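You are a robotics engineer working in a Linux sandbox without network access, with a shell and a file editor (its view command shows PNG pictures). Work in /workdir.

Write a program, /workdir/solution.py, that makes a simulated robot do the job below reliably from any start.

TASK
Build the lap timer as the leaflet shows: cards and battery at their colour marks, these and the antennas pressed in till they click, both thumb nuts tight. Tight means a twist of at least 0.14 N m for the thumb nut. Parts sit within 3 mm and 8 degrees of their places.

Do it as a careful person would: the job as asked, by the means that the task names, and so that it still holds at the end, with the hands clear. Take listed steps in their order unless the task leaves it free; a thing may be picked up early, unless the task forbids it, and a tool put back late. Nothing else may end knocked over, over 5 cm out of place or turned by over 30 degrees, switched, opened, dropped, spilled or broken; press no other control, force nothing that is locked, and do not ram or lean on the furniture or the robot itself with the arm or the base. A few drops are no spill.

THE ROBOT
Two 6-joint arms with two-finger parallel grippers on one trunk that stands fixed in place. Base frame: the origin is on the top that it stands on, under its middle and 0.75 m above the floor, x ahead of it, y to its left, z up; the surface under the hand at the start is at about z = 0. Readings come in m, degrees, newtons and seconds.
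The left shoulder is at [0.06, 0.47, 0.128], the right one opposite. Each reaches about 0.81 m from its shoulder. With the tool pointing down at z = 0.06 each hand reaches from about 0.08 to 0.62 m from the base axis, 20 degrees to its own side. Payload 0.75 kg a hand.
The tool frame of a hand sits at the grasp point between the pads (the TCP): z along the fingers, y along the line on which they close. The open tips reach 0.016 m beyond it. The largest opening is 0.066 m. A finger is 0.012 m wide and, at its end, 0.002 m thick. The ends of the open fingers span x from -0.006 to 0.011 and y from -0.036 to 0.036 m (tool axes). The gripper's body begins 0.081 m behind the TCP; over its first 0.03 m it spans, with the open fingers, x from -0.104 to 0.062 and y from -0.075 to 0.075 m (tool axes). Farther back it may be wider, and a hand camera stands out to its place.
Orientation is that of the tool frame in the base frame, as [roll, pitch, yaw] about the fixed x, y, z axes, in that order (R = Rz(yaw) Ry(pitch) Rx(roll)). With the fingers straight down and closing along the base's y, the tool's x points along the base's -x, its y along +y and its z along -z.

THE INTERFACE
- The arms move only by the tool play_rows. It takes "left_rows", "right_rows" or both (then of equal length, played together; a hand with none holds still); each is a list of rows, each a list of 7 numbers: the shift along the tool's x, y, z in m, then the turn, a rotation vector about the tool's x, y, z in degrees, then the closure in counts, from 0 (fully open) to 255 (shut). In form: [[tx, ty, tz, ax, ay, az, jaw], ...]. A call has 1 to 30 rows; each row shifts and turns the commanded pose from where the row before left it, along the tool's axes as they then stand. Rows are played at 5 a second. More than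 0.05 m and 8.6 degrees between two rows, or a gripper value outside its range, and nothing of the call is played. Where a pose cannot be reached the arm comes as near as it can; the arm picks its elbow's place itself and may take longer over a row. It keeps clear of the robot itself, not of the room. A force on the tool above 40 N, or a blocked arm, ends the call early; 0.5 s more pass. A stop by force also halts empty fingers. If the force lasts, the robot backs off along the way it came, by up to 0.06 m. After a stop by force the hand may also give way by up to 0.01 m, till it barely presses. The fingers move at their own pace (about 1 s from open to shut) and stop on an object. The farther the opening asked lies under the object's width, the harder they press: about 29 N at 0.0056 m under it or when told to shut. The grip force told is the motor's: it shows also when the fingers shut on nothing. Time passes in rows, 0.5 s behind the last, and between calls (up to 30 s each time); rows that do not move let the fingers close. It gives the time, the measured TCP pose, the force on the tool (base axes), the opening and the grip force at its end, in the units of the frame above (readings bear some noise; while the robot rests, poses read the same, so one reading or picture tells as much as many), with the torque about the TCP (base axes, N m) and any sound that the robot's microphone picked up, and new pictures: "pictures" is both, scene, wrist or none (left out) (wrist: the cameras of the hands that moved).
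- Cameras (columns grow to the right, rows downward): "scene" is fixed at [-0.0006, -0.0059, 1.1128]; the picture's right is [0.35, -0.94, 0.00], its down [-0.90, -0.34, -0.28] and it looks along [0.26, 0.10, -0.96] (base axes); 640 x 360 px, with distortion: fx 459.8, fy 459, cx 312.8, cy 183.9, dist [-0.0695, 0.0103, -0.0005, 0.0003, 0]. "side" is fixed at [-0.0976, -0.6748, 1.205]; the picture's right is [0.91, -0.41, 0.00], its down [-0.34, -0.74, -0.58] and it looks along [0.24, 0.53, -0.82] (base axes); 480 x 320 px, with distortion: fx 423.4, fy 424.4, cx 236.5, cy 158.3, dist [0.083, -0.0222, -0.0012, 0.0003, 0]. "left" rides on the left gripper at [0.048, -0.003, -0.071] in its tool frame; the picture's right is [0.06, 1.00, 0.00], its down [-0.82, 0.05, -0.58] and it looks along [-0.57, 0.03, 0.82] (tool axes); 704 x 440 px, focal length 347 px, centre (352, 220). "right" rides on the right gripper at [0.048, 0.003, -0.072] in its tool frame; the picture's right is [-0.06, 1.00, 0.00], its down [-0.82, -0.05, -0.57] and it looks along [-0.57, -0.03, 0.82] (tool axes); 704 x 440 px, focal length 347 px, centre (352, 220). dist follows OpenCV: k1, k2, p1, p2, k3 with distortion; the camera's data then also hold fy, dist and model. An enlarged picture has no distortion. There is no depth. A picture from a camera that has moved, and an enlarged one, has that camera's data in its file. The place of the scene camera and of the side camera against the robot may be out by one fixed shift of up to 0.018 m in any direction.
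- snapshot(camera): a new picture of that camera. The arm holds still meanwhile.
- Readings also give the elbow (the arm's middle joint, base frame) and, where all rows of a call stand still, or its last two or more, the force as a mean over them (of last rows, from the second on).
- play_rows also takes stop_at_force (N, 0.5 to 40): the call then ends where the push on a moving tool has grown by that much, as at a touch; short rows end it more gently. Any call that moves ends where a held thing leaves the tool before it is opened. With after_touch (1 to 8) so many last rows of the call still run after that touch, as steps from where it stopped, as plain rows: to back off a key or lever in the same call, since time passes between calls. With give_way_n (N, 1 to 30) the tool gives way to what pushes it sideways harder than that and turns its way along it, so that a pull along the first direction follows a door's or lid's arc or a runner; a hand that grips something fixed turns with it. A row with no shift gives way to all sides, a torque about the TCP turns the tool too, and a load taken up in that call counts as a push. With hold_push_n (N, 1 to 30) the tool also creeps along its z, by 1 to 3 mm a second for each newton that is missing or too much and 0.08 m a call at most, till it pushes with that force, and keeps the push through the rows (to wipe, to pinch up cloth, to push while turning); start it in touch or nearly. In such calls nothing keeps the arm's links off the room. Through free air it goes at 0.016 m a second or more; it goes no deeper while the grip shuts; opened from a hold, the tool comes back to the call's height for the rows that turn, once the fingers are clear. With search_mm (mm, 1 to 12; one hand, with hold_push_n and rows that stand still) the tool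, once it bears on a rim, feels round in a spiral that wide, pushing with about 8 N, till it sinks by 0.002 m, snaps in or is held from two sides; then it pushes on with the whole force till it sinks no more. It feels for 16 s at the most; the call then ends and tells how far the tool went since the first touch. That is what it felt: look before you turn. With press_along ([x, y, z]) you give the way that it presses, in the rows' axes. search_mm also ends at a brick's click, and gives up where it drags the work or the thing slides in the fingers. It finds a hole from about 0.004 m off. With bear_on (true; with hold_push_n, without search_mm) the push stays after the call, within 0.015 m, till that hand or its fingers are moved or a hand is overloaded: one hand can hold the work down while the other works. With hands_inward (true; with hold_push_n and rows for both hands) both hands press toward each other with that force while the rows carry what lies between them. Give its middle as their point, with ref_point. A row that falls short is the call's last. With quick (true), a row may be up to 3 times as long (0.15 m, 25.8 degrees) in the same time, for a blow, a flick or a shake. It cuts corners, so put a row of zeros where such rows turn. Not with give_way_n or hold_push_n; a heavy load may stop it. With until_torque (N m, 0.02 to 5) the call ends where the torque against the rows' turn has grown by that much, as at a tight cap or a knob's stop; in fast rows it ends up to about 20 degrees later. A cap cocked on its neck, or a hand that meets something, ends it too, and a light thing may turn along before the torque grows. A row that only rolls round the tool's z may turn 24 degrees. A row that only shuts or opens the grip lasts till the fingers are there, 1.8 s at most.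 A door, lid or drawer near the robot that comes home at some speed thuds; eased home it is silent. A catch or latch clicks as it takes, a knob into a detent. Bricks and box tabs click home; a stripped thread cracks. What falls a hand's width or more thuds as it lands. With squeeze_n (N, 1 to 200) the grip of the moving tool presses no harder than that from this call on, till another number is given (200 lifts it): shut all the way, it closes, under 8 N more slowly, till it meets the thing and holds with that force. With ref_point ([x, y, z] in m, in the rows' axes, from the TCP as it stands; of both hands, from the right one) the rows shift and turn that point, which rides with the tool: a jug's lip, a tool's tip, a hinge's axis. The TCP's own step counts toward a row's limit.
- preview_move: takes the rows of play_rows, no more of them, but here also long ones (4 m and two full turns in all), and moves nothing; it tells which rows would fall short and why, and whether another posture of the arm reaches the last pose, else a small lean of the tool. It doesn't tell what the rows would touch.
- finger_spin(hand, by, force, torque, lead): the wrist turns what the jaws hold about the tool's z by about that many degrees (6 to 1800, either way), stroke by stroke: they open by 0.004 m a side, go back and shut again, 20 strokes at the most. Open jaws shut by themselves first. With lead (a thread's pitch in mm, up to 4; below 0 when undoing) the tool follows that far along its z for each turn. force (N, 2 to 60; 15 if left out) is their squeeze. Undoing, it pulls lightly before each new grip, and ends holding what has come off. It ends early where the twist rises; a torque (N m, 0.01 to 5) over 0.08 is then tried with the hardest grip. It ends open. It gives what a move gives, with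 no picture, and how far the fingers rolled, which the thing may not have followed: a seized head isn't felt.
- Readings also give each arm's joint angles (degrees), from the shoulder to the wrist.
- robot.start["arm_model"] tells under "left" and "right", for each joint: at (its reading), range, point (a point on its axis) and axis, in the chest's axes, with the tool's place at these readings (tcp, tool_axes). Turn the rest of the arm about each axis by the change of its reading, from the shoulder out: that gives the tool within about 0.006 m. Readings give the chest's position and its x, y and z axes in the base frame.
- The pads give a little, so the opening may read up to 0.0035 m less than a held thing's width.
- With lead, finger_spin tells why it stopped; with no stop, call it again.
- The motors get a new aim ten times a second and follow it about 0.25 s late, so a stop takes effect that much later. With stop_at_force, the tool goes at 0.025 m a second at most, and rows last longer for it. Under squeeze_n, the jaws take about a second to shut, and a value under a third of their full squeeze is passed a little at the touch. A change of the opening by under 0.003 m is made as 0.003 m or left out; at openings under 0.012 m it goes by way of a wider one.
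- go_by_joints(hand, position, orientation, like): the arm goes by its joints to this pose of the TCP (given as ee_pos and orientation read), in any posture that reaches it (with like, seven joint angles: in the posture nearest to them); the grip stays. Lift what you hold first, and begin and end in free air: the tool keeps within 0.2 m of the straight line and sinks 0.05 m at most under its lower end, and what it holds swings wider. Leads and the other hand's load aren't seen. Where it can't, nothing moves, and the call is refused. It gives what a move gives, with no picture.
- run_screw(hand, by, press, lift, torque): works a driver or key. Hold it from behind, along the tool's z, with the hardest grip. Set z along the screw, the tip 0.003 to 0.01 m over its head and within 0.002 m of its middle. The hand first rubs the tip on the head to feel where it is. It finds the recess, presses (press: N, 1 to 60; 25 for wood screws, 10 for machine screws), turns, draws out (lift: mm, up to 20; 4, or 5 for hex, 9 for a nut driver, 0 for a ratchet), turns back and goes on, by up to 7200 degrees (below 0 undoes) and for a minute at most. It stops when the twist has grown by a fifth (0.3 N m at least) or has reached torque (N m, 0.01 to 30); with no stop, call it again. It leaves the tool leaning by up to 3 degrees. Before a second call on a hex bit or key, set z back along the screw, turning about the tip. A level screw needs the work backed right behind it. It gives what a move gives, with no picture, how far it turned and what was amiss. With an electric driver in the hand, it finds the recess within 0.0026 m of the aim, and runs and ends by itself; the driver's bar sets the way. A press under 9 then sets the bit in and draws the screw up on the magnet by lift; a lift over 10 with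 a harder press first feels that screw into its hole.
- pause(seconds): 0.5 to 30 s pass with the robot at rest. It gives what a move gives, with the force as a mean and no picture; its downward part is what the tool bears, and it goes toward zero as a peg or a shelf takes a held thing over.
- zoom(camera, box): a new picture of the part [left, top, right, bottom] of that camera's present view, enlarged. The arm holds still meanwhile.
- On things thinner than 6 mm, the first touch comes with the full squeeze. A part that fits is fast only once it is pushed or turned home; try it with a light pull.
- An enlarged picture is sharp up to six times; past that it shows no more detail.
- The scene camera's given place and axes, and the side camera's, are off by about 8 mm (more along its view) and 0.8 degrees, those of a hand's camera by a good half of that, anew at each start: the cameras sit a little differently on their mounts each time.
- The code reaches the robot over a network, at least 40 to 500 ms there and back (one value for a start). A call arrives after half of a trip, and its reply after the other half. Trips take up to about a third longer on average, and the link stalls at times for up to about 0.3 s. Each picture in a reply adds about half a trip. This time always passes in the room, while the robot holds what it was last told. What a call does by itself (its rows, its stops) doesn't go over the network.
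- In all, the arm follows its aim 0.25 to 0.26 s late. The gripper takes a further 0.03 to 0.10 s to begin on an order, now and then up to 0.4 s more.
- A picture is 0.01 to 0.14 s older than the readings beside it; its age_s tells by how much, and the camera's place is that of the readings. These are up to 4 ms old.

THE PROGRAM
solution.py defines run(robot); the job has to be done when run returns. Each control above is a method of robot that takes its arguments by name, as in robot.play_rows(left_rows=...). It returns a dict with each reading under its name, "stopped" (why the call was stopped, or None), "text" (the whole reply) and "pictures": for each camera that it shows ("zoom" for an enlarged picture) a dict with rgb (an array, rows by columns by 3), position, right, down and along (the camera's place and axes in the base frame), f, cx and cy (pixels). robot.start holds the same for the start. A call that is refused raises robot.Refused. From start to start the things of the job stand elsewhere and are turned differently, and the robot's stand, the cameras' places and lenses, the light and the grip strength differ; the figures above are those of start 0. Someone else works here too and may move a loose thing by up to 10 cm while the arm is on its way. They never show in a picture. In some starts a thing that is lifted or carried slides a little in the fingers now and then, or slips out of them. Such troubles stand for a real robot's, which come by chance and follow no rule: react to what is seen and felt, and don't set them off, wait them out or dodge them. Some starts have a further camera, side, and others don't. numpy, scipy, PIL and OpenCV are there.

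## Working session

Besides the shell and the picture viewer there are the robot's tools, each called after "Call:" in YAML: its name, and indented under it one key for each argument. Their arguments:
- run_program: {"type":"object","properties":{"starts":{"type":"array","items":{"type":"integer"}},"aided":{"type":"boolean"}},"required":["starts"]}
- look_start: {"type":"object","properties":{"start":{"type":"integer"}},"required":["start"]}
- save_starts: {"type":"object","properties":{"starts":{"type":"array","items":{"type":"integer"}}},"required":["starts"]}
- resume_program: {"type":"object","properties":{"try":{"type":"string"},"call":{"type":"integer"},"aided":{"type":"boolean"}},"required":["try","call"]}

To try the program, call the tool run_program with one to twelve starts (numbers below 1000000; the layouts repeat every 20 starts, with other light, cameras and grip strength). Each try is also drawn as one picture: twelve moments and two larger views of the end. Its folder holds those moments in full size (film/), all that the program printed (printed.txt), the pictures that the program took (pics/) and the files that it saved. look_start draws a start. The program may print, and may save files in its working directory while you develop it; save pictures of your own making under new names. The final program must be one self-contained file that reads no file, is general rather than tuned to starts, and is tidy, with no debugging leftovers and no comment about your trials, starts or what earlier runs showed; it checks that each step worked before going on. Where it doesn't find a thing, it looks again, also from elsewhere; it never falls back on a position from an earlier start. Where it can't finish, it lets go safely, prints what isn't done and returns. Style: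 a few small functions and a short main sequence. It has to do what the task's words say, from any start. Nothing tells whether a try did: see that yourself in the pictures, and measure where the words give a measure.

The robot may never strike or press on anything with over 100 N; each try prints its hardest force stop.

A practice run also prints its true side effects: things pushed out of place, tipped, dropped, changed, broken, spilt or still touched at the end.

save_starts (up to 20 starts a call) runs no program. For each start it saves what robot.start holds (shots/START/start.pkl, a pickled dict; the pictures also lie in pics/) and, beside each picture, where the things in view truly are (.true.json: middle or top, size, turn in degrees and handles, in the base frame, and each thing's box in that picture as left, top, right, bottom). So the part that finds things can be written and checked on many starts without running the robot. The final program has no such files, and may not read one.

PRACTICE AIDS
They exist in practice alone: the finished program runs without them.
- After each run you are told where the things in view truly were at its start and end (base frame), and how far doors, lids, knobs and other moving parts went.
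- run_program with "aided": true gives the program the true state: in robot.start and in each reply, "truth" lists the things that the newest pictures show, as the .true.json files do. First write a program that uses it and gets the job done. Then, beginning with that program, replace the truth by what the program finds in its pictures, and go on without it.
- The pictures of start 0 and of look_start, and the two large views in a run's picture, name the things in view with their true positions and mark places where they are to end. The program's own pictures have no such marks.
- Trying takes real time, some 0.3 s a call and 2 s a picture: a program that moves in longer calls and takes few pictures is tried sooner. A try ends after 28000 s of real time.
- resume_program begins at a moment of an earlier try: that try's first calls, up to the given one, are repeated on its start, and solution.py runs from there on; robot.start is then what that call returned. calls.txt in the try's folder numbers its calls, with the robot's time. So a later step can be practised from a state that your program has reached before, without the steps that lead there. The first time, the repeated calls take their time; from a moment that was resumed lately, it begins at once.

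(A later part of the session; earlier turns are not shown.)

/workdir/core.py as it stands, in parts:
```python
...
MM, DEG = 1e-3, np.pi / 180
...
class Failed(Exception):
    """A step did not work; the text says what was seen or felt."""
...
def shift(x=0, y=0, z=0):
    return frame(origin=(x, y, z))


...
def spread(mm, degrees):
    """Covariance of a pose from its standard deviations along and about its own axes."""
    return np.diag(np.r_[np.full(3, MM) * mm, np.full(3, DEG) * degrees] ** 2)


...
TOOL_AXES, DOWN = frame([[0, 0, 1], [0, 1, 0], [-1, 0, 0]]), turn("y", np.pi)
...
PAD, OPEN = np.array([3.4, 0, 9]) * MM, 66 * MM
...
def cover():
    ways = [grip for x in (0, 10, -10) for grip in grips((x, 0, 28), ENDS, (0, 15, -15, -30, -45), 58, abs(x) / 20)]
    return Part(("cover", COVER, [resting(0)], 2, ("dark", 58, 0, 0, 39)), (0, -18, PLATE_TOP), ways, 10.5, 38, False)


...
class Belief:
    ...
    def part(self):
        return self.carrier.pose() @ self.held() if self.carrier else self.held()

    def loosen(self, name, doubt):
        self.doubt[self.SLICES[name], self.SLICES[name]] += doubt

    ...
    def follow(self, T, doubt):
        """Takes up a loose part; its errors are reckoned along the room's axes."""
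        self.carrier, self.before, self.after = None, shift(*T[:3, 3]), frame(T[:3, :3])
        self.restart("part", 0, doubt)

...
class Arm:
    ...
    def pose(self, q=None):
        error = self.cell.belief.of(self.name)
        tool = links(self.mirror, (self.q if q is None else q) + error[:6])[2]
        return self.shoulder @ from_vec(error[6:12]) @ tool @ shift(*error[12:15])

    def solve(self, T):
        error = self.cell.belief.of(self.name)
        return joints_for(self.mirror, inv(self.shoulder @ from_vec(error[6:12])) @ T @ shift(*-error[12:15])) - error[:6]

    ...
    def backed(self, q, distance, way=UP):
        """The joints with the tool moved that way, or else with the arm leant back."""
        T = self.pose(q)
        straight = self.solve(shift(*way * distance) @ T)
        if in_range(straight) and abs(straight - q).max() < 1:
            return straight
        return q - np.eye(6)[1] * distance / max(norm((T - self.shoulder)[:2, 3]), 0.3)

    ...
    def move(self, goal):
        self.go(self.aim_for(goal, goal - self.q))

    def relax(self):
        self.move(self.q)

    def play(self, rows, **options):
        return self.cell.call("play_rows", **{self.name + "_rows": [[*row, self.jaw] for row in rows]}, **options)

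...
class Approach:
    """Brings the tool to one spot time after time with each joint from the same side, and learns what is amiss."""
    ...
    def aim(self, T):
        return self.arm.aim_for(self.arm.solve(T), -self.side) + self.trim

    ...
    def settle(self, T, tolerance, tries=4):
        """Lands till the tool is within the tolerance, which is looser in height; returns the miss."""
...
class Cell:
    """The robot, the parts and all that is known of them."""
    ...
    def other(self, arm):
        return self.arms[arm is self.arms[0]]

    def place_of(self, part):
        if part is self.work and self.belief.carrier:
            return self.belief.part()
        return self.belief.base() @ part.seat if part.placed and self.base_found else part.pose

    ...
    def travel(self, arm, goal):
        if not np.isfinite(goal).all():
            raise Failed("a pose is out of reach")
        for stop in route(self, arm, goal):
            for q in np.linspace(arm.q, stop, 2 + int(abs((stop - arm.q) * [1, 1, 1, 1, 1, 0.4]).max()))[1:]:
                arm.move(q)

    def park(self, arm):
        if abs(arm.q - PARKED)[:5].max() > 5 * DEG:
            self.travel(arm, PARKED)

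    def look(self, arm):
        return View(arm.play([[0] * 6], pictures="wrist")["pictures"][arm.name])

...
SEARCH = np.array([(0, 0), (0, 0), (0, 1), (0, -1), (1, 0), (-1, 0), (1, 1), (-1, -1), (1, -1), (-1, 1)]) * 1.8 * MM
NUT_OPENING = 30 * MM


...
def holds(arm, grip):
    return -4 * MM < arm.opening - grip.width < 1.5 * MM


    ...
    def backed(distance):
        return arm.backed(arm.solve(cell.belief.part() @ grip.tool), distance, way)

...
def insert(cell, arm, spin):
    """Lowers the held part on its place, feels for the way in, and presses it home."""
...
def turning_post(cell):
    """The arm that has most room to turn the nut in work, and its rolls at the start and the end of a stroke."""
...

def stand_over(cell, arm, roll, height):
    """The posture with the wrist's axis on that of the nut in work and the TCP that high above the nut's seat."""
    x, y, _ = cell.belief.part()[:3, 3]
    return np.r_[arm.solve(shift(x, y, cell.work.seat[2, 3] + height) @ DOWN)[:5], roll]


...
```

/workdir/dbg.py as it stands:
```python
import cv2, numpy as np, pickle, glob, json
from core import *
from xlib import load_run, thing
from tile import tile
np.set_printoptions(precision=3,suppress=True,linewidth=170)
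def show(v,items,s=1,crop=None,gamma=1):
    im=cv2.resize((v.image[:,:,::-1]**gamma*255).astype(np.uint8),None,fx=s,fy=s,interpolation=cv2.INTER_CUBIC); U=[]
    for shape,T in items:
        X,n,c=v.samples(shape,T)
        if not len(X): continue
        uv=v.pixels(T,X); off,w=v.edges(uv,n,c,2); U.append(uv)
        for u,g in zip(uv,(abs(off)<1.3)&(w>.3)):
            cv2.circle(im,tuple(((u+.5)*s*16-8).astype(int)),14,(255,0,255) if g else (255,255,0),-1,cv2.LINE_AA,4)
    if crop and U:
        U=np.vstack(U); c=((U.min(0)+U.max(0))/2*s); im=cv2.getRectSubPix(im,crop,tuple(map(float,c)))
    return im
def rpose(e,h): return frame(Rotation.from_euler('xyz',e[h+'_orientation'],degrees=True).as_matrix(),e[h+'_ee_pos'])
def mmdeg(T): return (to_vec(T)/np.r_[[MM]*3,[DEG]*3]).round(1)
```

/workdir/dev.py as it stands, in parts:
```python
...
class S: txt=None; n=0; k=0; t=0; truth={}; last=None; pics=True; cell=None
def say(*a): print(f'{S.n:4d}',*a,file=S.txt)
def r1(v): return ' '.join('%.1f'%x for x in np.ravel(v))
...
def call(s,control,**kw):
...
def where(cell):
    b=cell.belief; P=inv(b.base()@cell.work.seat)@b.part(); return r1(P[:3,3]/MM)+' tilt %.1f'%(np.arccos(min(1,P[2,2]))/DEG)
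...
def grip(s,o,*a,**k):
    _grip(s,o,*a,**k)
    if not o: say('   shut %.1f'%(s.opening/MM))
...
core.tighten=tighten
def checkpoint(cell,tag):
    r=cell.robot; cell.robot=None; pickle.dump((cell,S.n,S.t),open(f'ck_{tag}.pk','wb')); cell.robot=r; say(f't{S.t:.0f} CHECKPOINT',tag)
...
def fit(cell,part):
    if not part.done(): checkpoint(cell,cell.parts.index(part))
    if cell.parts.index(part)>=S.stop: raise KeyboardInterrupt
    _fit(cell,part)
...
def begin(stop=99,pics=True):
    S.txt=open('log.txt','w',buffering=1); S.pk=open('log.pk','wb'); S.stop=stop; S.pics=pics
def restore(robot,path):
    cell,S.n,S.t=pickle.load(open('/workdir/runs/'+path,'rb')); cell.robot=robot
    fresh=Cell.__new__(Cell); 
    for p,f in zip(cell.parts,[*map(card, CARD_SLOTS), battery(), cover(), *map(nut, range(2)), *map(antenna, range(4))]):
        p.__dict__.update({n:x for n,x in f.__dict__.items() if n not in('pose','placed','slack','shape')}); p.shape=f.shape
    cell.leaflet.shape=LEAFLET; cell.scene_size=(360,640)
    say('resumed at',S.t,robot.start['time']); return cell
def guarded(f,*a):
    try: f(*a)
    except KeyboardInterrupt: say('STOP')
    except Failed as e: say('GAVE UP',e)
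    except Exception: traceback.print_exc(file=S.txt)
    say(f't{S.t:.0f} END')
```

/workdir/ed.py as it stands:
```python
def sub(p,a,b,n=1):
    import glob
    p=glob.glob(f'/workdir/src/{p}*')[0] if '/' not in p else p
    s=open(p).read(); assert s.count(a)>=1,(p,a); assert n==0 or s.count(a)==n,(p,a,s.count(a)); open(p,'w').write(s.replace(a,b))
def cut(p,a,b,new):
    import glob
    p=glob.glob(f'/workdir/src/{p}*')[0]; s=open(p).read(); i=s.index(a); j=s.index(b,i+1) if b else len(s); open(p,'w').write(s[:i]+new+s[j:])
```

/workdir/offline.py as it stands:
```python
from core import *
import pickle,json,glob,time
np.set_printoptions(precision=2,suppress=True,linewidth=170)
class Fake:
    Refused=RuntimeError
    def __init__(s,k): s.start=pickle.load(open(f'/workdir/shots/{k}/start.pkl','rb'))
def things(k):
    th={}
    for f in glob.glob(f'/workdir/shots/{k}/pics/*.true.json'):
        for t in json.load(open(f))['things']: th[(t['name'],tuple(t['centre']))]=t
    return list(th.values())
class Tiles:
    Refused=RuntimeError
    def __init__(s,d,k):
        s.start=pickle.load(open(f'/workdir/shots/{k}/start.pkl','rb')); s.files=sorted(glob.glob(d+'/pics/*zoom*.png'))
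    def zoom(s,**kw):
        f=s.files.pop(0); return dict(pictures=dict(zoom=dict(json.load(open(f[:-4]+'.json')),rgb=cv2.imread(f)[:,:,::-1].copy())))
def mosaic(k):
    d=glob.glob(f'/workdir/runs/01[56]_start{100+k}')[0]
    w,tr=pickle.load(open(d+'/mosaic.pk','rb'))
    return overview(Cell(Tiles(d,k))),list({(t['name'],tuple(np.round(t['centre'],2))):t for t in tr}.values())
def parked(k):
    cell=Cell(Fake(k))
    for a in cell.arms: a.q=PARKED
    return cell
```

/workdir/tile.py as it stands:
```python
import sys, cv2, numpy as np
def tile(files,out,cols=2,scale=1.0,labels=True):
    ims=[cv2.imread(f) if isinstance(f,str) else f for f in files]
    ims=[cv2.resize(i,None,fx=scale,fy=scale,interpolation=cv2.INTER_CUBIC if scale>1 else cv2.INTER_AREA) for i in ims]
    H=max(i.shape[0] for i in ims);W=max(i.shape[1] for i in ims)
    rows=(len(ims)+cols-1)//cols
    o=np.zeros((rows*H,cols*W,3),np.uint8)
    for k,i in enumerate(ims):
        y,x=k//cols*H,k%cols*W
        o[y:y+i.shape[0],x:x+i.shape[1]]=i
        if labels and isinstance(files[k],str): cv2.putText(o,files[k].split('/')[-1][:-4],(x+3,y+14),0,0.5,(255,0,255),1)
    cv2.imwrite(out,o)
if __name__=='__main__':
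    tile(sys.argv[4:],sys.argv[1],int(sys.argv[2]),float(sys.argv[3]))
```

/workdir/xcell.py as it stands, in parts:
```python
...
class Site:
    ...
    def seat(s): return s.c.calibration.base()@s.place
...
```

```bash
cd /workdir && cat runs/021_start0/solution.py; cat ed.py build.py lg.py; cat t6.py
```

```text
import sys; sys.path.insert(0,'/workdir')
import dev,core
from dev import *
def go(robot):
    cell=dev.restore(robot,'019_start0/ck_n6.pk'); belief=cell.belief; nut=cell.work
    arm,first,last=turning_post(cell); say(arm.name,first/DEG,last/DEG); cell.park(cell.other(arm))
    def tr():
        return [(t['name'][-4:],t['centre'],t['yaw']) for t in S.last.get('truth',[]) if t['name'] in('timer base','thumb nut') and t['centre'][2]>.02]
    def st(tag,r):
        say(tag,'t',r['time'],'q6 %.1f'%(arm.q[5]/DEG),'pos',r1((arm.pose()-belief.part())[:3,3]/MM),'Tz',r[arm.name+'_torque'][2],'F',r[arm.name+'_contact_force'],'w',r[arm.name+'_gripper_width'],r[arm.name+'_grip_force'])
    def stand():
        arm.grip(NUT_OPENING); q=stand_over(cell,arm,first,21*MM); cell.travel(arm,arm.backed(q,30*MM))
        belief.follow(belief.part(),spread([3,3,2],.5)); cell.see_work(arm,cell.look(arm)); say('nut',where(cell),tr())
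        q=stand_over(cell,arm,first,21*MM); ap=Approach(arm,arm.backed(q,15*MM)-q); ap.settle(arm.pose(q),.8*MM,3); arm.relax(); st('landed',S.last)
    stand(); home=arm.aim.copy(); n=int(abs(last-first)/DEG/20)
    for k in range(16):
        arm.grip(0,10); st('shut',S.last)
        r=arm.play([[0,0,0,0,0,20]]*n,until_torque=.08); st('turned',r); hit=r['stopped']
        arm.grip(NUT_OPENING); arm.go(home); 
        belief.loosen('part',spread([2,2,1],.1)); cell.see_work(arm,cell.look(arm)); say('nut',where(cell),tr())
        if hit: break
    dev.checkpoint(cell,'snug')
    for lim in (.1,.15,.2,.25):
        arm.grip(0); st('shut',S.last)
        r=arm.play([[0,0,0,0,0,2]]*30,until_torque=lim); st('turned',r); r=arm.play([[0]*6]*3); st('held',r)
        arm.grip(NUT_OPENING); st('open',S.last); arm.go(home); cell.look(arm); say(tr())
def run(robot):
    dev.begin(); dev.guarded(go,robot)
def sub(p,a,b,n=1):
    import glob
    p=glob.glob(f'/workdir/src/{p}*')[0] if '/' not in p else p
    s=open(p).read(); assert s.count(a)>=1,(p,a); assert n==0 or s.count(a)==n,(p,a,s.count(a)); open(p,'w').write(s.replace(a,b))
def cut(p,a,b,new):
    import glob
    p=glob.glob(f'/workdir/src/{p}*')[0]; s=open(p).read(); i=s.index(a); j=s.index(b,i+1) if b else len(s); open(p,'w').write(s[:i]+new+s[j:])
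import glob,sys
def source(): return '\n\n'.join(open(f).read().strip('\n')+'\n' for f in sorted(glob.glob('/workdir/src/*.py')))
if __name__=='__main__':
    open('/workdir/core.py','w').write(source())
    if 'final' in sys.argv: open('/workdir/solution.py','w').write(source())
"""brief view of logs: lg.py RUN [pattern]"""
import sys,glob,re
for d in sorted(glob.glob(f'/workdir/runs/{sys.argv[1]}*'),key=lambda d:int(d.split('start')[1])):
    out=[]; lands=0
    for l in open(d+'/log.txt'):
        w=l.split()
        if len(w)<2: continue
        if w[1]=='land': lands+=1
        elif 'TAKE' in l: out.append(f"\n  {w[0]} "+' '.join(w[3:w.index('at')]))
        elif w[1]=='press': out.append(f"p{w[2]}:{w[5]}" + (f"({w[3]},{w[4]})" if w[2] in('8','4') else ''))
        elif w[1]=='!': out.append('['+' '.join(w[3:])[:70]+']')
        elif w[1] in('FAILED','GAVE','REFUSED'): out.append(f'<{w[0]} '+' '.join(w[1:])[:80]+'>')
        elif w[1] in('released','note'): out.append(' '.join(w[1:]))
        elif 'BAD' in l: out.append(f'BAD{w[0]}{w[2]}{w[3]}')
        elif len(w)>2 and w[2] in('HAND_OVER','SET_DOWN','SURVEY','TIGHTEN'): out.append(w[2][:4])
        elif len(w)>2 and w[2]=='END': out.append(f'END {w[0]} {w[1]} lands {lands}')
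        elif 'Error' in l: out.append(l.strip())
    print(d.split('/')[-1],' '.join(out))
"""kinematic dry run"""
from offline import *
import sys,core
core.FRICTION[:]=0; core.SAG[:]=0
def go(s,aim):
    if not np.isfinite(aim).all(): raise Failed('out of reach')
    if not in_range(aim): LOG.append('LIMIT%s'%(aim/DEG).round())
    s.aim=s.q=aim; N[0]+=1
Arm.go=go
def press(s,T,point,force):
    if force>15: s.arm.cell.heard+='snap'
Approach.press=press
def grip(s,o): s.opening=o if o else W[0]
Arm.grip=grip
Cell.look=lambda s,a:None; Cell.see_base=Cell.see_work=lambda *a:None
ci=core.close_in
def close_in_(cell,arm,grip,way):
    W[0]=grip.width; T=cell.belief.part()@grip.tool
    LOG.append(f"{arm.name[0].upper()}w{grip.width/MM:.0f}t{np.arccos(min(1,-T[2,2]))/DEG:.0f}{'c' if T[2,0]<-.1 else ''}"); ci(cell,arm,grip,way)
core.close_in=close_in_
rl=core.release
def release_(cell,arm):
    T=arm.pose(); g=Room(cell,cell.work).gaps(arm.balls(arm.q,cell.grip.opening)).min()
    LOG.append(f">t{np.arccos(min(1,-T[2,2]))/DEG:.0f}g{g/MM:.0f}"); return rl(cell,arm)
core.release=release_
W=[0]
for k in map(int,sys.argv[1:]):
    cell=pickle.load(open(f'v/cell{k}.pk','rb')); t0=time.time(); LOG=[]; N=[0]
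    fresh=Cell(Fake(k))
    for p,f in zip(cell.parts,fresh.parts): p.__dict__.update({n:x for n,x in f.__dict__.items() if n!="pose"})
    try:
        for arm in cell.arms:
            V=viewpoints(cell, arm, apply(cell.belief.base(), [0, 0, BOARD_TOP * MM]), 0.21, 5); LOG.append(str(len(V)))
            for q in V: cell.travel(arm,q)
            cell.park(arm)
    except Failed as e: LOG.append('CAL FAIL '+str(e))
    for part in cell.parts:
        LOG.append(' '+part.name[:2]+':'); cell.work=part
        try:
            for i in range(8):
                if part.placed: break
                advance(cell,part)
            else: LOG.append('LOOP')
        except Failed as e:
            LOG.append('FAIL('+str(e)+')'); part.placed=True; cell.belief.follow(np.eye(4),spread(1,1))
            for a in cell.arms: a.q=PARKED
    print(k,f'{time.time()-t0:.0f}s',N[0],''.join(LOG),flush=True)
```

```bash
cd /workdir && python3 - <<'E'
from ed import *
sub('9','NUT_OPENING = 30 * MM\n','NUT_OPENING, NUT_GRIP_HEIGHT = 30 * MM, 18.5 * MM\nSNUG, TIGHT = 0.08, (0.22, 0.19, 0.17, 0.15)\n')
cut('9','def stand_over(',None,'''def stand_over(cell, arm, roll):
    """The posture with the wrist's axis on that of the nut in work and the finger tips just above the cover."""
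    x, y, _ = cell.belief.part()[:3, 3]
    return np.r_[arm.solve(shift(x, y, cell.work.seat[2, 3] + NUT_GRIP_HEIGHT) @ DOWN)[:5], roll]


def stroke(cell, arm, roll, rows, limit, squeeze, off_axis=0):
    """Grips the nut and rolls the wrist till the twist has grown to the limit; returns why it stopped, if it did."""
    arm.go(np.r_[arm.aim[:5], roll])
    cell.belief.loosen("part", spread([1.5, 1.5, 0.7], 0.1))
    cell.see_work(arm, cell.look(arm))
    q = stand_over(cell, arm, roll)
    goal = arm.pose(q) @ shift(-off_axis)
    if norm((arm.pose() - goal)[:3, 3]) > 1.6 * MM:
        Approach(arm, arm.backed(q, 15 * MM) - q).settle(goal, 0.8 * MM, 3)
        arm.relax()
    arm.grip(0, squeeze)
    if not holds(arm, cell.grip):
        raise Failed(f"the fingers missed the {cell.work.name}")
    stop = arm.play([[0, 0, 0, 0, 0, angle] for angle in rows], until_torque=limit)["stopped"]
    arm.relax()
    arm.grip(NUT_OPENING)
    return stop or ""


def tighten(cell):
    """Runs the nut down under a light grip till it is snug, then twists it tight with the middle of the pads."""
    cell.belief.follow(cell.place_of(cell.work) @ shift(z=3 * MM), spread([3, 3, 2], 0.5))
    arm, first, last = turning_post(cell)
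    cell.park(cell.other(arm))
    arm.grip(NUT_OPENING)
    cell.travel(arm, arm.backed(stand_over(cell, arm, first), 30 * MM))
    long_stroke, limits = [20] * int(abs(last - first) / DEG / 20 + 0.01), iter(TIGHT)
    for _ in range(12 * 18 // len(long_stroke)):
        if (stroke(cell, arm, first, long_stroke, SNUG, 16)
                and "torque" in stroke(cell, arm, first, [4] * 10, next(limits, TIGHT[-1]), 200, PAD[0])):
            cell.work.slack = False
            return arm.move(arm.backed(arm.q, 35 * MM))
    raise Failed(f"the {cell.work.name} does not get tight")
''')
sub('/workdir/dev.py','def checkpoint(','''def nuts():
    return [(t['centre'],t['yaw']) for t in S.last.get('truth',[]) if t['name'] in('timer base','thumb nut') and t['centre'][2]>.02]
_stroke=core.stroke
def stroke(cell,arm,roll,rows,limit,*a):
    r=_stroke(cell,arm,roll,rows,limit,*a)
    say('  stroke',limit,'turned %.0f of %d'%(abs(arm.q[5]-roll)/DEG,sum(rows)),'pos',r1((arm.pose()-cell.belief.part())[:3,3]/MM),'z %.1f'%((arm.pose()[2,3]-cell.work.seat[2,3])/MM),r[:70]); return r
core.stroke=stroke
_see_work=Cell.see_work
def see_work(s,arm,view):
    _see_work(s,arm,view)
    if s.work.placed: say('   nut',where(s),nuts())
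Cell.see_work=see_work
def checkpoint(''')
E
python3 build.py
cat > solution.py <<'E'
import sys; sys.path.insert(0,'/workdir')
import dev,core
from dev import *
def go(robot):
    cell=dev.restore(robot,'019_start0/ck_n6.pk')
    core.tighten(cell)
    arm,first,last=turning_post(cell)
    for lim in (.15,.2,.25,.3,.35):
        core.stroke(cell,arm,first,[4]*10,lim,200,PAD[0])
    cell.see_work(arm,cell.look(arm)); arm.move(arm.backed(arm.q,35*MM))
    for p in cell.parts[7:]: core.fit(cell,p)
    for a in cell.arms: cell.park(a)
def run(robot):
    dev.begin(); dev.guarded(go,robot)
E
```

```text
(no output)
```

Call:
resume_program:
  try: "019_start0"
  call: 388
  aided: true

```text
start 0: the program ran to its end; ended at 644 s after 87 calls; force stops 0; side effects: lt nut1 is still touched; picture: runs/023_start0/film.png
truly, at the start (base frame, m): timer base middle [0.346, 0.02, 0.031], turned -90.0 degrees; timer cover middle [0.461, 0.395, 0.02], turned 115.0 degrees; receiver card middle [0.265, 0.308, 0.025], turned -159.0 degrees; receiver card middle [0.238, 0.379, 0.025], turned -159.0 degrees; receiver card middle [0.279, 0.273, 0.026], turned -159.0 degrees; receiver card middle [0.251, 0.344, 0.025], turned -159.0 degrees; timer battery middle [0.203, 0.129, 0.011], turned -56.0 degrees; thumb nut middle [0.401, -0.19, 0.007], turned 154.0 degrees; thumb nut middle [0.124, -0.289, 0.007], turned 78.0 degrees; antenna middle [0.342, -0.206, 0.043], turned 177.0 degrees; antenna middle [0.34, -0.253, 0.043], turned 177.0 degrees; antenna middle [0.337, -0.301, 0.043], turned 177.0 degrees; antenna middle [0.334, -0.349, 0.043], turned 177.0 degrees; antenna holder middle [0.338, -0.277, 0.007], turned -93.0 degrees; card holder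 middle [0.269, 0.306, 0.007], turned -69.0 degrees; leaflet middle [0.577, 0.006, 0.133], turned -86.0 degrees
truly, at the end (base frame, m): timer base middle [0.355, 0.027, 0.031], turned -95.0 degrees; timer cover middle [0.337, 0.029, 0.036], turned 85.0 degrees; thumb nut middle [0.401, -0.19, 0.007], turned 154.0 degrees; thumb nut middle [0.346, 0.141, 0.061], turned -95.0 degrees; antenna middle [0.342, -0.206, 0.043], turned 177.0 degrees; antenna middle [0.34, -0.253, 0.043], turned 177.0 degrees; antenna middle [0.337, -0.301, 0.043], turned 177.0 degrees; antenna middle [0.334, -0.349, 0.043], turned 177.0 degrees; card holder middle [0.264, 0.306, 0.007], turned -68.0 degrees; leaflet middle [0.577, 0.006, 0.133], turned -86.0 degrees; antenna holder middle [0.338, -0.277, 0.007], turned -93.0 degrees
```

```bash
cd /workdir && cat runs/023_start0/log.txt | cut -c1-200
```

```text
 388 resumed at 487.8 487.8
 388 t488 CHECKPOINT n6
 388 t488 TIGHTEN 
 395    see part 75/90   -2.3 -1.6 -2.0 -0.2 0.9 -0.0 | res -0.6 -0.2 -1.6 -0.2 0.8 -0.0
 395    nut -1.7 -1.4 2.6 tilt 0.1 [([0.346, 0.02, 0.031], -90.0), ([0.326, 0.132, 0.066], 25.0)]
 399    land 0.2 -0.4 0.7
 401    shut 18.8
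 404   stroke 0.08 turned 320 of 320 pos -2.4 0.5 15.2 z 17.9 
 406    see part 87/110   -1.4 -1.3 -1.6 -0.4 -0.1 0.0 | res -0.4 -0.1 -0.9 -0.4 -0.1 0.0
 406    nut -2.7 -2.5 2.0 tilt 0.1 [([0.345, 0.02, 0.031], -89.0), ([0.325, 0.132, 0.066], 65.0)]
 410    land -0.6 -0.6 -0.4
 414    land 0.5 0.3 0.5
 416    shut 18.8
 419   stroke 0.08 turned 319 of 320 pos -1.8 -0.5 15.7 z 17.7 
 421    see part 83/111  J0 0.3 -1.1 -0.2 -0.6 0.6 0.1 | res -0.0 -0.0 -0.1 -0.5 0.5 0.0
 421    nut -2.3 -3.5 1.9 tilt 0.2 [([0.345, 0.021, 0.031], -89.0), ([0.324, 0.132, 0.065], 105.0)]
 422    shut 18.8
 425   stroke 0.08 turned 319 of 320 pos -0.1 -1.1 15.2 z 17.1 
 427    see part 74/111  J0 0.6 -0.4 -0.1 0.0 0.5 -0.0 | res -0.0 -0.0 -0.1 0.0 0.4 -0.0
 427    nut -1.8 -4.0 1.8 tilt 0.3 [([0.344, 0.021, 0.031], -89.0), ([0.323, 0.132, 0.064], 147.0)]
 428    shut 18.8
 431   stroke 0.08 turned 319 of 320 pos 0.4 -0.7 14.9 z 16.7 
 433    see part 82/111  J0 -0.1 -0.2 -1.0 -0.6 0.5 -0.2 | res -0.3 -0.1 -0.7 -0.5 0.4 -0.1
 433    nut -1.6 -4.0 1.5 tilt 0.4 [([0.344, 0.021, 0.031], -89.0), ([0.323, 0.132, 0.064], -170.0)]
 437    land -0.8 -0.7 -0.2
 441    land 0.7 0.3 0.7
 445    land 0.5 0.3 -0.2
 447    shut 18.5
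 450   stroke 0.08 turned 319 of 320 pos 0.0 -0.0 15.6 z 17.1 
 452    see part 82/110  J0 -0.2 -0.2 -1.0 -0.3 0.3 -0.1 | res -0.3 -0.1 -0.7 -0.3 0.2 -0.1
 452    nut -1.5 -4.1 1.2 tilt 0.5 [([0.344, 0.021, 0.031], -89.0), ([0.323, 0.132, 0.063], -127.0)]
 453    shut 18.8
 456   stroke 0.08 turned 319 of 320 pos 0.7 -0.5 15.4 z 16.5 
 458    see part 76/79   -0.1 0.2 -1.4 -0.2 0.3 0.1 | res -0.4 -0.1 -1.0 -0.1 0.2 0.0
 458    nut -1.2 -3.9 0.7 tilt 0.5 [([0.344, 0.021, 0.031], -89.0), ([0.323, 0.132, 0.062], -85.0)]
 462    land -0.0 -0.3 -0.2
 464    shut 18.8
 467   stroke 0.08 turned 320 of 320 pos 0.6 -0.2 16.6 z 17.3 
 469    see part 75/77   -0.5 -0.3 -1.6 -0.2 0.5 0.0 | res -0.5 -0.2 -1.1 -0.1 0.4 0.0
 469    nut -1.2 -4.0 0.2 tilt 0.6 [([0.344, 0.021, 0.031], -89.0), ([0.323, 0.132, 0.061], -44.0)]
 470    shut 18.8
 471   ! play_rows stopped in row 10 (left hand): the held thing left the tool; the commanded pose is now the measured one 
 473   stroke 0.08 turned 182 of 320 pos 6.3 9.6 16.2 z 16.4 stopped in row 10 (left hand): the held thing left the tool; the comma
 475    see part 18/85 BAD J0 -0.9 1.8 0.8 -0.3 -0.2 0.0 | res -0.9 1.8 0.8 -0.3 -0.2 0.0
 475 FAILED the thumb nut 1 is not where it was
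 475 GAVE UP the thumb nut 1 is not where it was
 475 t644 END
```

```bash
cd /workdir && cat > rd.py <<'E'
import pickle
def load(run):
    f=open(f'/workdir/runs/{run}/log.pk','rb'); L={}
    while True:
        try: d=pickle.load(f); L[d['n']]=d
        except EOFError: return L
E
python3 - <<'E'
from rd import *
L=load('023_start0')
for n in range(463,476):
    d=L[n]; print(n,d['call'],d['time'],d['left_ee_pos'],d['left_joint angles'][-1],'F',d['left_contact_force'],'T',d['left_torque'],d['left_gripper_width'],d['left_grip_force'])
print(L[471]['text'][:600])
E
python3 tile.py v/a.png 2 0.8 runs/023_start0/d0469_part.jpg runs/023_start0/d0475_part.jpg; ls runs/023_start0/film
```

```text
463 go_by_joints 618.3 [0.3262, 0.1322, 0.0727] 160.0 F [1.3, -0.5, -0.6] T [0.01, 0.07, 0.0] 0.0297 0.0
464 play_rows 619.7 [0.326, 0.132, 0.0727] 160.0 F [0.8, -1.4, -0.2] T [0.03, 0.1, 0.05] 0.0188 14.4
465 play_rows 624.7 [0.3266, 0.1325, 0.0722] -159.4 F [2.9, -3.3, -0.3] T [0.1, 0.05, 0.11] 0.0188 14.3
466 go_by_joints 625.5 [0.3266, 0.1325, 0.0722] -159.7 F [-0.5, -0.7, -0.8] T [-0.05, 0.11, -0.1] 0.0188 13.8
467 play_rows 626.5 [0.3266, 0.1325, 0.0722] -159.7 F [0.9, -1.6, -0.5] T [0.0, 0.09, 0.02] 0.03 0.2
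468 go_by_joints 631.4 [0.3266, 0.1325, 0.0723] 159.8 F [-0.3, 1.0, 0.5] T [-0.05, 0.06, -0.08] 0.03 0.0
469 play_rows 632.2 [0.3266, 0.1324, 0.0724] 159.8 F [-0.6, 1.7, 0.3] T [-0.06, 0.04, -0.05] 0.03 0.1
470 play_rows 633.8 [0.3263, 0.1316, 0.0724] 159.8 F [-0.9, 1.1, -0.2] T [-0.16, -0.1, -0.02] 0.0188 17.1
471 play_rows 638.3 [0.3323, 0.1425, 0.0717] -21.6 F [0.5, -0.7, 2.2] T [-0.03, 0.06, -0.02] 0.0 22.3
472 go_by_joints 639.1 [0.3323, 0.1426, 0.0716] -21.6 F [1.1, -0.7, 0.5] T [0.05, 0.06, -0.05] 0.0 23.0
473 play_rows 640.4 [0.3323, 0.1423, 0.0715] -21.6 F [1.6, -0.9, 0.2] T [0.07, 0.09, -0.02] 0.03 0.0
474 go_by_joints 643.5 [0.3208, 0.1288, 0.0735] 159.3 F [-1.8, -5.0, 1.3] T [-0.17, -0.05, -0.15] 0.0294 0.0
475 play_rows 644.3 [0.3208, 0.1289, 0.0735] 159.3 F [-2.5, -6.3, -0.1] T [-0.12, -0.04, -0.17] 0.0294 0.0
time: 638.3
left_ee_pos: [0.3323, 0.1425, 0.0717]
left_orientation: [177.5, -2.7, 105.3]
left_contact_force: [0.5, -0.7, 2.2]
left_torque: [-0.03, 0.06, -0.02]
left_gripper_width: 0.0
left_grip_force: 22.3
left_joint angles: [51.8, 19.5, 0.0, 94.1, -3.6, 68.0, -21.6]
left_elbow: [0.1569, 0.3468, 0.3911]
right_ee_pos: [0.1837, -0.4714, 0.2882]
right_orientation: [-179.8, 0.1, 179.8]
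right_contact_force: [0.0, 0.1, 0.0]
right_torque: [0.0, -0.03, -0.02]
right_gripper_width: 0.0358
right_grip_force: 0.0
right_joint angles: [-0.3, -42.7, 0.0, 113.4, -0.3, 109.2, -0.2]
right_elbow: [-0.0999, -0.468
00_487s.png
01_513s.png
02_513s.png
03_542s.png
04_542s.png
05_572s.png
06_572s.png
07_606s.png
08_606s.png
09_638s.png
10_638s.png
11_644s.png
```

View /workdir/v/a.png

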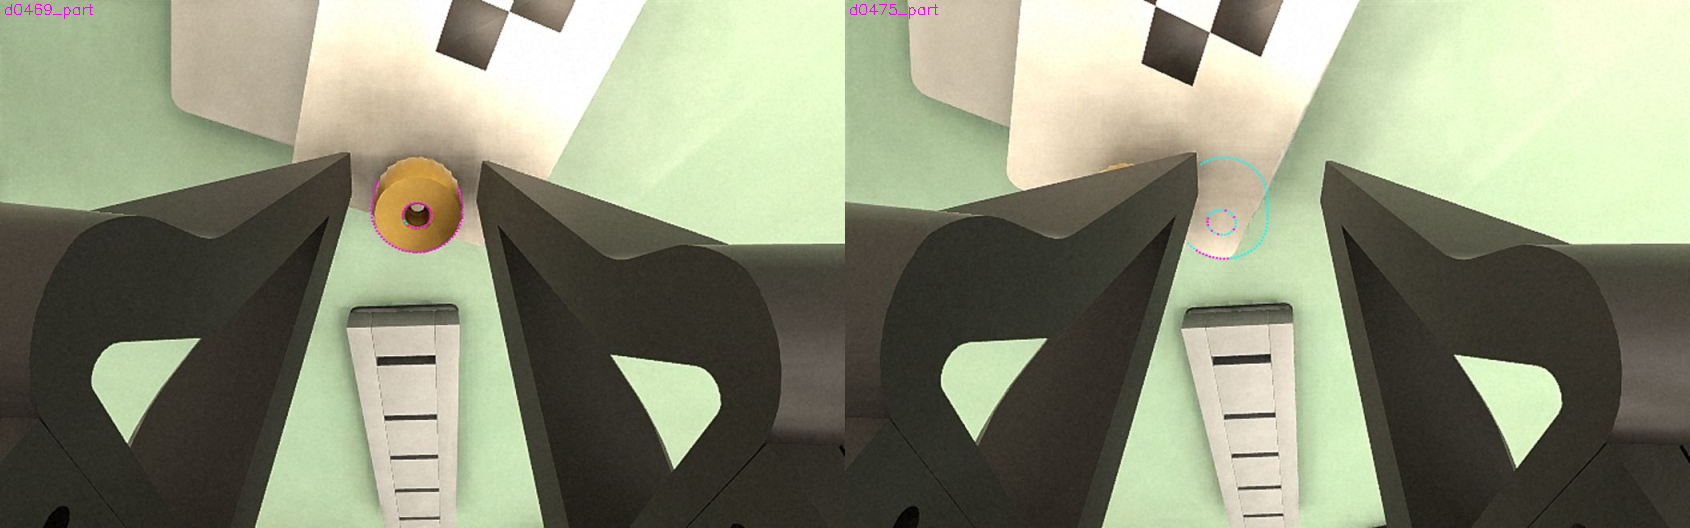

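```bash
cd /workdir
cat > solution.py <<'E'
import sys; sys.path.insert(0,'/workdir')
import dev,core
from dev import *
def go(robot):
    cell=dev.restore(robot,'021_start0/ck_snug.pk'); belief=cell.belief; nut=cell.work
    arm,first,last=turning_post(cell)
    def st(tag,r):
        say(tag,'t',r['time'],'q6 %.1f'%(arm.q[5]/DEG),'pos',r1((inv(arm.pose())@belief.part())[:3,3]/MM),'Tz',r[arm.name+'_torque'][2],'F',r[arm.name+'_contact_force'],'w',r[arm.name+'_gripper_width'],r[arm.name+'_grip_force'])
    def stand(roll,off):
        arm.relax(); arm.grip(NUT_OPENING); arm.move(arm.backed(arm.q,22*MM)); arm.move(np.r_[arm.q[:5],roll])
        belief.loosen('part',spread([2,2,.5],.1)); cell.see_work(arm,cell.look(arm))
        q=stand_over(cell,arm,roll); Approach(arm,arm.backed(q,15*MM)-q).settle(arm.pose(q)@shift(-off*MM),.8*MM,3); arm.relax()
    def twist(tag,roll,off,rows,squeeze=200,**k):
        stand(roll,off); arm.grip(0,squeeze); st('shut',S.last)
        r=arm.play([[0,0,0,0,0,a] for a in rows],**k); st('== %s %s'%(tag,k),r)
    def spin(**k):
        stand(60*DEG,2)
        r=cell.call('finger_spin',hand=arm.name,**k); st('== spin %s'%k,r); say([l for l in r['text'].split('\n') if not l.startswith(('left','right','chest'))])
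    for lim in (.15,.2,.25,.3): twist('4x10',first,3.4,[4]*10,until_torque=lim)
    twist('undo',0,2,[-8]*15)
    spin(by=360,torque=.2,lead=.8)
    spin(by=90,torque=.3,lead=.8,force=40)
    twist('undo',0,2,[-8]*15)
    twist('20x9',first,2,[20]*9,until_torque=.08)
    twist('undo',0,2,[-8]*15)
    twist('8x22',first,2,[8]*22,until_torque=.08)
    twist('8x5',first,3.4,[8]*5,until_torque=.2)
    stand(first,0)
def run(robot):
    dev.begin(); dev.guarded(go,robot)
E
```

```text
(no output)
```

Call:
resume_program:
  try: "021_start0"
  call: 70
  aided: true

```text
start 0: the program ran to its end; ended at 135 s after 5 calls; force stops 0; side effects: lt red is still touched; picture: runs/024_start0/film.png
truly, at the start (base frame, m): timer base middle [0.346, 0.02, 0.031], turned -90.0 degrees; timer cover middle [0.461, 0.395, 0.02], turned 115.0 degrees; receiver card middle [0.265, 0.308, 0.025], turned -159.0 degrees; receiver card middle [0.238, 0.379, 0.025], turned -159.0 degrees; receiver card middle [0.279, 0.273, 0.026], turned -159.0 degrees; receiver card middle [0.251, 0.344, 0.025], turned -159.0 degrees; timer battery middle [0.203, 0.129, 0.011], turned -56.0 degrees; thumb nut middle [0.401, -0.19, 0.007], turned 154.0 degrees; thumb nut middle [0.124, -0.289, 0.007], turned 78.0 degrees; antenna middle [0.342, -0.206, 0.043], turned 177.0 degrees; antenna middle [0.34, -0.253, 0.043], turned 177.0 degrees; antenna middle [0.337, -0.301, 0.043], turned 177.0 degrees; antenna middle [0.334, -0.349, 0.043], turned 177.0 degrees; antenna holder middle [0.338, -0.277, 0.007], turned -93.0 degrees; card holder middle [0.269, 0.306, 0.007], turned -69.0 degrees; leaflet middle [0.577, 0.006, 0.133], turned -86.0 degrees
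truly, at the end (base frame, m): timer base middle [0.347, 0.018, 0.031], turned -90.0 degrees; timer cover middle [0.461, 0.395, 0.02], turned 115.0 degrees; receiver card middle [0.328, 0.137, 0.084], turned -163.0 degrees; receiver card middle [0.26, 0.333, 0.018], turned -159.0 degrees; receiver card middle [0.3, 0.226, 0.019], turned -160.0 degrees; receiver card middle [0.273, 0.298, 0.018], turned -161.0 degrees; timer battery middle [0.203, 0.129, 0.011], turned -56.0 degrees; thumb nut middle [0.401, -0.19, 0.007], turned 154.0 degrees; thumb nut middle [0.124, -0.289, 0.007], turned 78.0 degrees; antenna middle [0.342, -0.206, 0.043], turned 177.0 degrees; antenna middle [0.34, -0.253, 0.043], turned 177.0 degrees; antenna middle [0.337, -0.301, 0.043], turned 177.0 degrees; antenna middle [0.334, -0.349, 0.043], turned 177.0 degrees; card holder middle [0.284, 0.277, 0.007], turned -70.0 degrees; leaflet middle [0.577, 0.006, 0.133], turned -86.0 degrees; antenna holder middle [0.338, -0.277, 0.007], turned -93.0 degrees
```

```bash
cd /workdir && grep -n "^458 " runs/021_start0/calls.txt; head -c 600 solution.py
```

```text
458:458 666.8 s play_rows
import sys; sys.path.insert(0,'/workdir')
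import dev,core
from dev import *
def go(robot):
    cell=dev.restore(robot,'021_start0/ck_snug.pk'); belief=cell.belief; nut=cell.work
    arm,first,last=turning_post(cell)
    def st(tag,r):
        say(tag,'t',r['time'],'q6 %.1f'%(arm.q[5]/DEG),'pos',r1((inv(arm.pose())@belief.part())[:3,3]/MM),'Tz',r[arm.name+'_torque'][2],'F',r[arm.name+'_contact_force'],'w',r[arm.name+'_gripper_width'],r[arm.name+'_grip_force'])
    def stand(roll,off):
        arm.relax(); arm.grip(NUT_OPENING); arm.move(arm.backed(arm.q,22*MM)); arm.move(np.r_[arm.q[:5],roll])
```

Call:
resume_program:
  try: "021_start0"
  call: 458
  aided: true

```text
start 0: the program ran to its end; ended at 826 s after 77 calls; force stops 0; side effects: none; picture: runs/025_start0/film.png
truly, at the start (base frame, m): timer base middle [0.346, 0.02, 0.031], turned -90.0 degrees; timer cover middle [0.461, 0.395, 0.02], turned 115.0 degrees; receiver card middle [0.265, 0.308, 0.025], turned -159.0 degrees; receiver card middle [0.238, 0.379, 0.025], turned -159.0 degrees; receiver card middle [0.279, 0.273, 0.026], turned -159.0 degrees; receiver card middle [0.251, 0.344, 0.025], turned -159.0 degrees; timer battery middle [0.203, 0.129, 0.011], turned -56.0 degrees; thumb nut middle [0.401, -0.19, 0.007], turned 154.0 degrees; thumb nut middle [0.124, -0.289, 0.007], turned 78.0 degrees; antenna middle [0.342, -0.206, 0.043], turned 177.0 degrees; antenna middle [0.34, -0.253, 0.043], turned 177.0 degrees; antenna middle [0.337, -0.301, 0.043], turned 177.0 degrees; antenna middle [0.334, -0.349, 0.043], turned 177.0 degrees; antenna holder middle [0.338, -0.277, 0.007], turned -93.0 degrees; card holder middle [0.269, 0.306, 0.007], turned -69.0 degrees; leaflet middle [0.577, 0.006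, 0.133], turned -86.0 degrees
truly, at the end (base frame, m): timer base middle [0.346, 0.022, 0.031], turned -90.0 degrees; timer cover middle [0.328, 0.021, 0.036], turned 90.0 degrees; thumb nut middle [0.401, -0.19, 0.007], turned 154.0 degrees; thumb nut middle [0.327, 0.134, 0.061], turned -86.0 degrees; antenna middle [0.342, -0.206, 0.043], turned 177.0 degrees; antenna middle [0.34, -0.253, 0.043], turned 177.0 degrees; antenna middle [0.337, -0.301, 0.043], turned 177.0 degrees; antenna middle [0.334, -0.349, 0.043], turned 177.0 degrees; card holder middle [0.264, 0.306, 0.007], turned -68.0 degrees; leaflet middle [0.577, 0.006, 0.133], turned -86.0 degrees; antenna holder middle [0.338, -0.277, 0.007], turned -93.0 degrees
```

```bash
cd /workdir && grep -v "see part\|land" runs/025_start0/log.txt | cut -c1-220
```

```text
 458 resumed at 666.8 666.8
 463    nut -2.4 0.0 -1.3 tilt 1.2 [([0.346, 0.021, 0.031], -90.0), ([0.327, 0.133, 0.061], -70.0)]
 469    shut 18.5
 469 shut t 676.5 q6 159.8 pos 3.3 0.1 19.0 Tz 0.0 F [0.5, -0.4, -0.3] w 0.0185 28.8
 470   ! play_rows stopped in row 5 (left hand): the torque grew by the amount asked; the commanded pose is now the measured one 
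 470 == 4x10 {'until_torque': 0.15} t 678.8 q6 146.0 pos 3.8 -0.4 19.3 Tz -0.14 F [0.2, 0.9, 0.7] w 0.0185 29.1
 475    nut -2.9 -0.6 -1.4 tilt 1.2 [([0.346, 0.022, 0.031], -90.0), ([0.327, 0.133, 0.061], -80.0)]
 481    shut 18.5
 481 shut t 688.9 q6 160.2 pos 3.1 0.1 19.4 Tz -0.04 F [1.1, -1.9, 0.0] w 0.0185 29.4
 482 == 4x10 {'until_torque': 0.2} t 693.5 q6 120.7 pos 5.4 0.3 19.7 Tz 0.24 F [2.1, 0.1, -0.3] w 0.0188 28.9
 487    nut -2.9 -0.9 -1.7 tilt 1.3 [([0.346, 0.022, 0.031], -90.0), ([0.327, 0.133, 0.061], -84.0)]
 497    shut 18.5
 497 shut t 707.2 q6 160.0 pos 3.1 0.4 19.5 Tz 0.0 F [1.2, -1.6, 0.0] w 0.0185 29.2
 498 == 4x10 {'until_torque': 0.25} t 711.8 q6 120.6 pos 6.7 0.6 19.7 Tz 0.26 F [-0.6, 2.6, -0.3] w 0.0188 28.8
 503    nut -3.0 -0.8 -1.7 tilt 1.3 [([0.346, 0.022, 0.031], -90.0), ([0.327, 0.133, 0.061], -87.0)]
 509    shut 18.8
 509 shut t 722.1 q6 160.0 pos 2.4 0.0 19.1 Tz 0.03 F [0.8, -1.7, 0.1] w 0.0188 29.3
 510 == 4x10 {'until_torque': 0.3} t 725.9 q6 120.7 pos 5.5 0.2 19.4 Tz 0.28 F [-0.5, 3.3, 0.6] w 0.0188 28.9
 515    nut -2.5 -0.5 -1.7 tilt 1.2 [([0.346, 0.022, 0.031], -90.0), ([0.327, 0.133, 0.061], -89.0)]
 521    shut 18.5
 521 shut t 737.2 q6 0.4 pos 2.0 -0.1 19.5 Tz 0.03 F [-0.2, -1.1, 0.7] w 0.0185 29.0
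 522 == undo {} t 740.9 q6 119.6 pos 4.0 0.0 19.0 Tz -0.25 F [0.3, 0.6, 2.1] w 0.0185 28.4
 527    nut -2.8 -0.4 -1.7 tilt 1.2 [([0.346, 0.022, 0.031], -90.0), ([0.327, 0.133, 0.061], -74.0)]
 532   ! finger_spin the twist at the wrist rose to the torque asked for 
 532 == spin {'by': 360, 'torque': 0.2, 'lead': 0.8} t 822.6 q6 -37.9 pos -0.5 -0.9 15.6 Tz -0.09 F [0.8, -0.6, 0.5] w 0.0661 0.1
 532 ['time: 822.6', 'fingers rolled: 250.0', 'strokes: 5', 'stopped: the twist at the wrist rose to the torque asked for']
 535   ! go_by_joints stopped (left hand): the held thing left the tool; the commanded pose is now the measured one 
 535 FAILED stopped (left hand): the held thing left the tool; the commanded pose is now the measured one
 535 GAVE UP stopped (left hand): the held thing left the tool; the commanded pose is now the measured one
 535 t826 END
```

```bash
cd /workdir && python3 - <<'E'
from rd import *
import glob,os,numpy as np
for r in sorted(glob.glob('runs/*/log.pk')):
    run=r.split('/')[1]
    try: L=load(run)
    except Exception as e: print(run,'x'); continue
    g=[(d[h+'_grip_force']) for d in L.values() if isinstance(d,dict) for h in('left','right') if h+'_grip_force' in d and d[h+'_grip_force']>15 and d[h+'_gripper_width']>.004]
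    if g: print(run,len(g),np.percentile(g,[10,50,90]))
L=load('025_start0')
for n in range(527,536):
    d=L[n]; print(n,d['call'],d['time'],d['left_ee_pos'],d['left_joint angles'][-1],'F',d['left_contact_force'],'T',d['left_torque'],d['left_gripper_width'],d['left_grip_force'])
print(L[532]['text'][:300])
E
ls runs | head -30 | tr '\n' ' '
```

```text
009_start0 25 [28.78 29.1  29.36]
010_start0 118 [28.6 29.  29.4]
010_start20 74 [32.53 32.95 33.3 ]
010_start40 40 [32.39 32.75 33.3 ]
012_start0 219 [28.7 29.  29.4]
012_start20 130 [32.7 33.  33.4]
012_start40 91 [32.6 33.  33.4]
012_start60 214 [29.4  29.8  30.27]
017_start0 20 [28.59 29.   29.4 ]
017_start3 111 [29.5 30.  30.4]
018_start0 207 [28.6  28.9  29.34]
018_start3 175 [29.5 29.9 30.2]
019_start0 142 [28.7 29.  29.4]
021_start0 12 [28.7  29.   29.29]
022_start0 46 [28.65 29.   29.4 ]
023_start0 10 [16.77 17.2  17.5 ]
024_start0 4 [15.22 15.55 25.33]
025_start0 16 [28.8  28.95 29.4 ]
527 play_rows 746.0 [0.3318, 0.1368, 0.0941] 59.9 F [1.9, -3.2, -0.7] T [0.12, 0.01, 0.03] 0.0305 0.1
528 go_by_joints 747.1 [0.3374, 0.1391, 0.0886] 58.8 F [0.5, -0.5, 3.4] T [0.04, 0.11, 0.09] 0.0305 0.0
529 go_by_joints 747.9 [0.3312, 0.1355, 0.0861] 59.7 F [-0.7, 2.7, 0.6] T [-0.03, -0.15, -0.14] 0.0305 0.1
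530 go_by_joints 748.8 [0.3318, 0.1343, 0.0739] 59.8 F [0.0, -0.3, 3.5] T [0.11, 0.01, -0.11] 0.0305 0.1
531 go_by_joints 749.6 [0.3317, 0.1345, 0.0732] 59.9 F [1.0, -1.0, -0.1] T [0.1, 0.03, 0.03] 0.0305 0.1
532 finger_spin 822.6 [0.3305, 0.1344, 0.0689] -37.9 F [0.8, -0.6, 0.5] T [0.07, 0.07, -0.09] 0.0661 0.1
533 go_by_joints 823.4 [0.3305, 0.1344, 0.0689] -37.9 F [-0.1, -0.9, -0.6] T [-0.04, 0.02, -0.08] 0.0661 0.1
534 play_rows 824.4 [0.3304, 0.1344, 0.0689] -37.9 F [1.3, -1.1, -0.6] T [0.04, -0.08, 0.05] 0.0574 29.3
535 go_by_joints 825.5 [0.3314, 0.1335, 0.0819] -37.9 F [0.9, -0.4, 3.0] T [0.08, 0.07, 0.0] 0.03 0.0
time: 822.6
left_ee_pos: [0.3305, 0.1344, 0.0689]
left_orientation: [178.3, -3.0, 88.2]
left_contact_force: [0.8, -0.6, 0.5]
left_mean force: [0.95, -0.68, -0.13]
left_torque: [0.07, 0.07, -0.09]
left_gripper_width: 0.0661
left_grip_force: 0.1
left_joint angles: [52.6, 20.4, 0.0, 93.2, -3.5, 67.7, -
002_start18 003_start0 004_start0 005_start0 005_start3 006_start18 007_start0 008_start0 009_start0 010_start0 010_start20 010_start40 011_start0 011_start20 012_start0 012_start20 012_start40 012_start60 013_start0 013_start20 014_start3 015_start100 015_start101 015_start102 015_start103 015_start104 015_start105 015_start106 015_start107 015_start108 
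```

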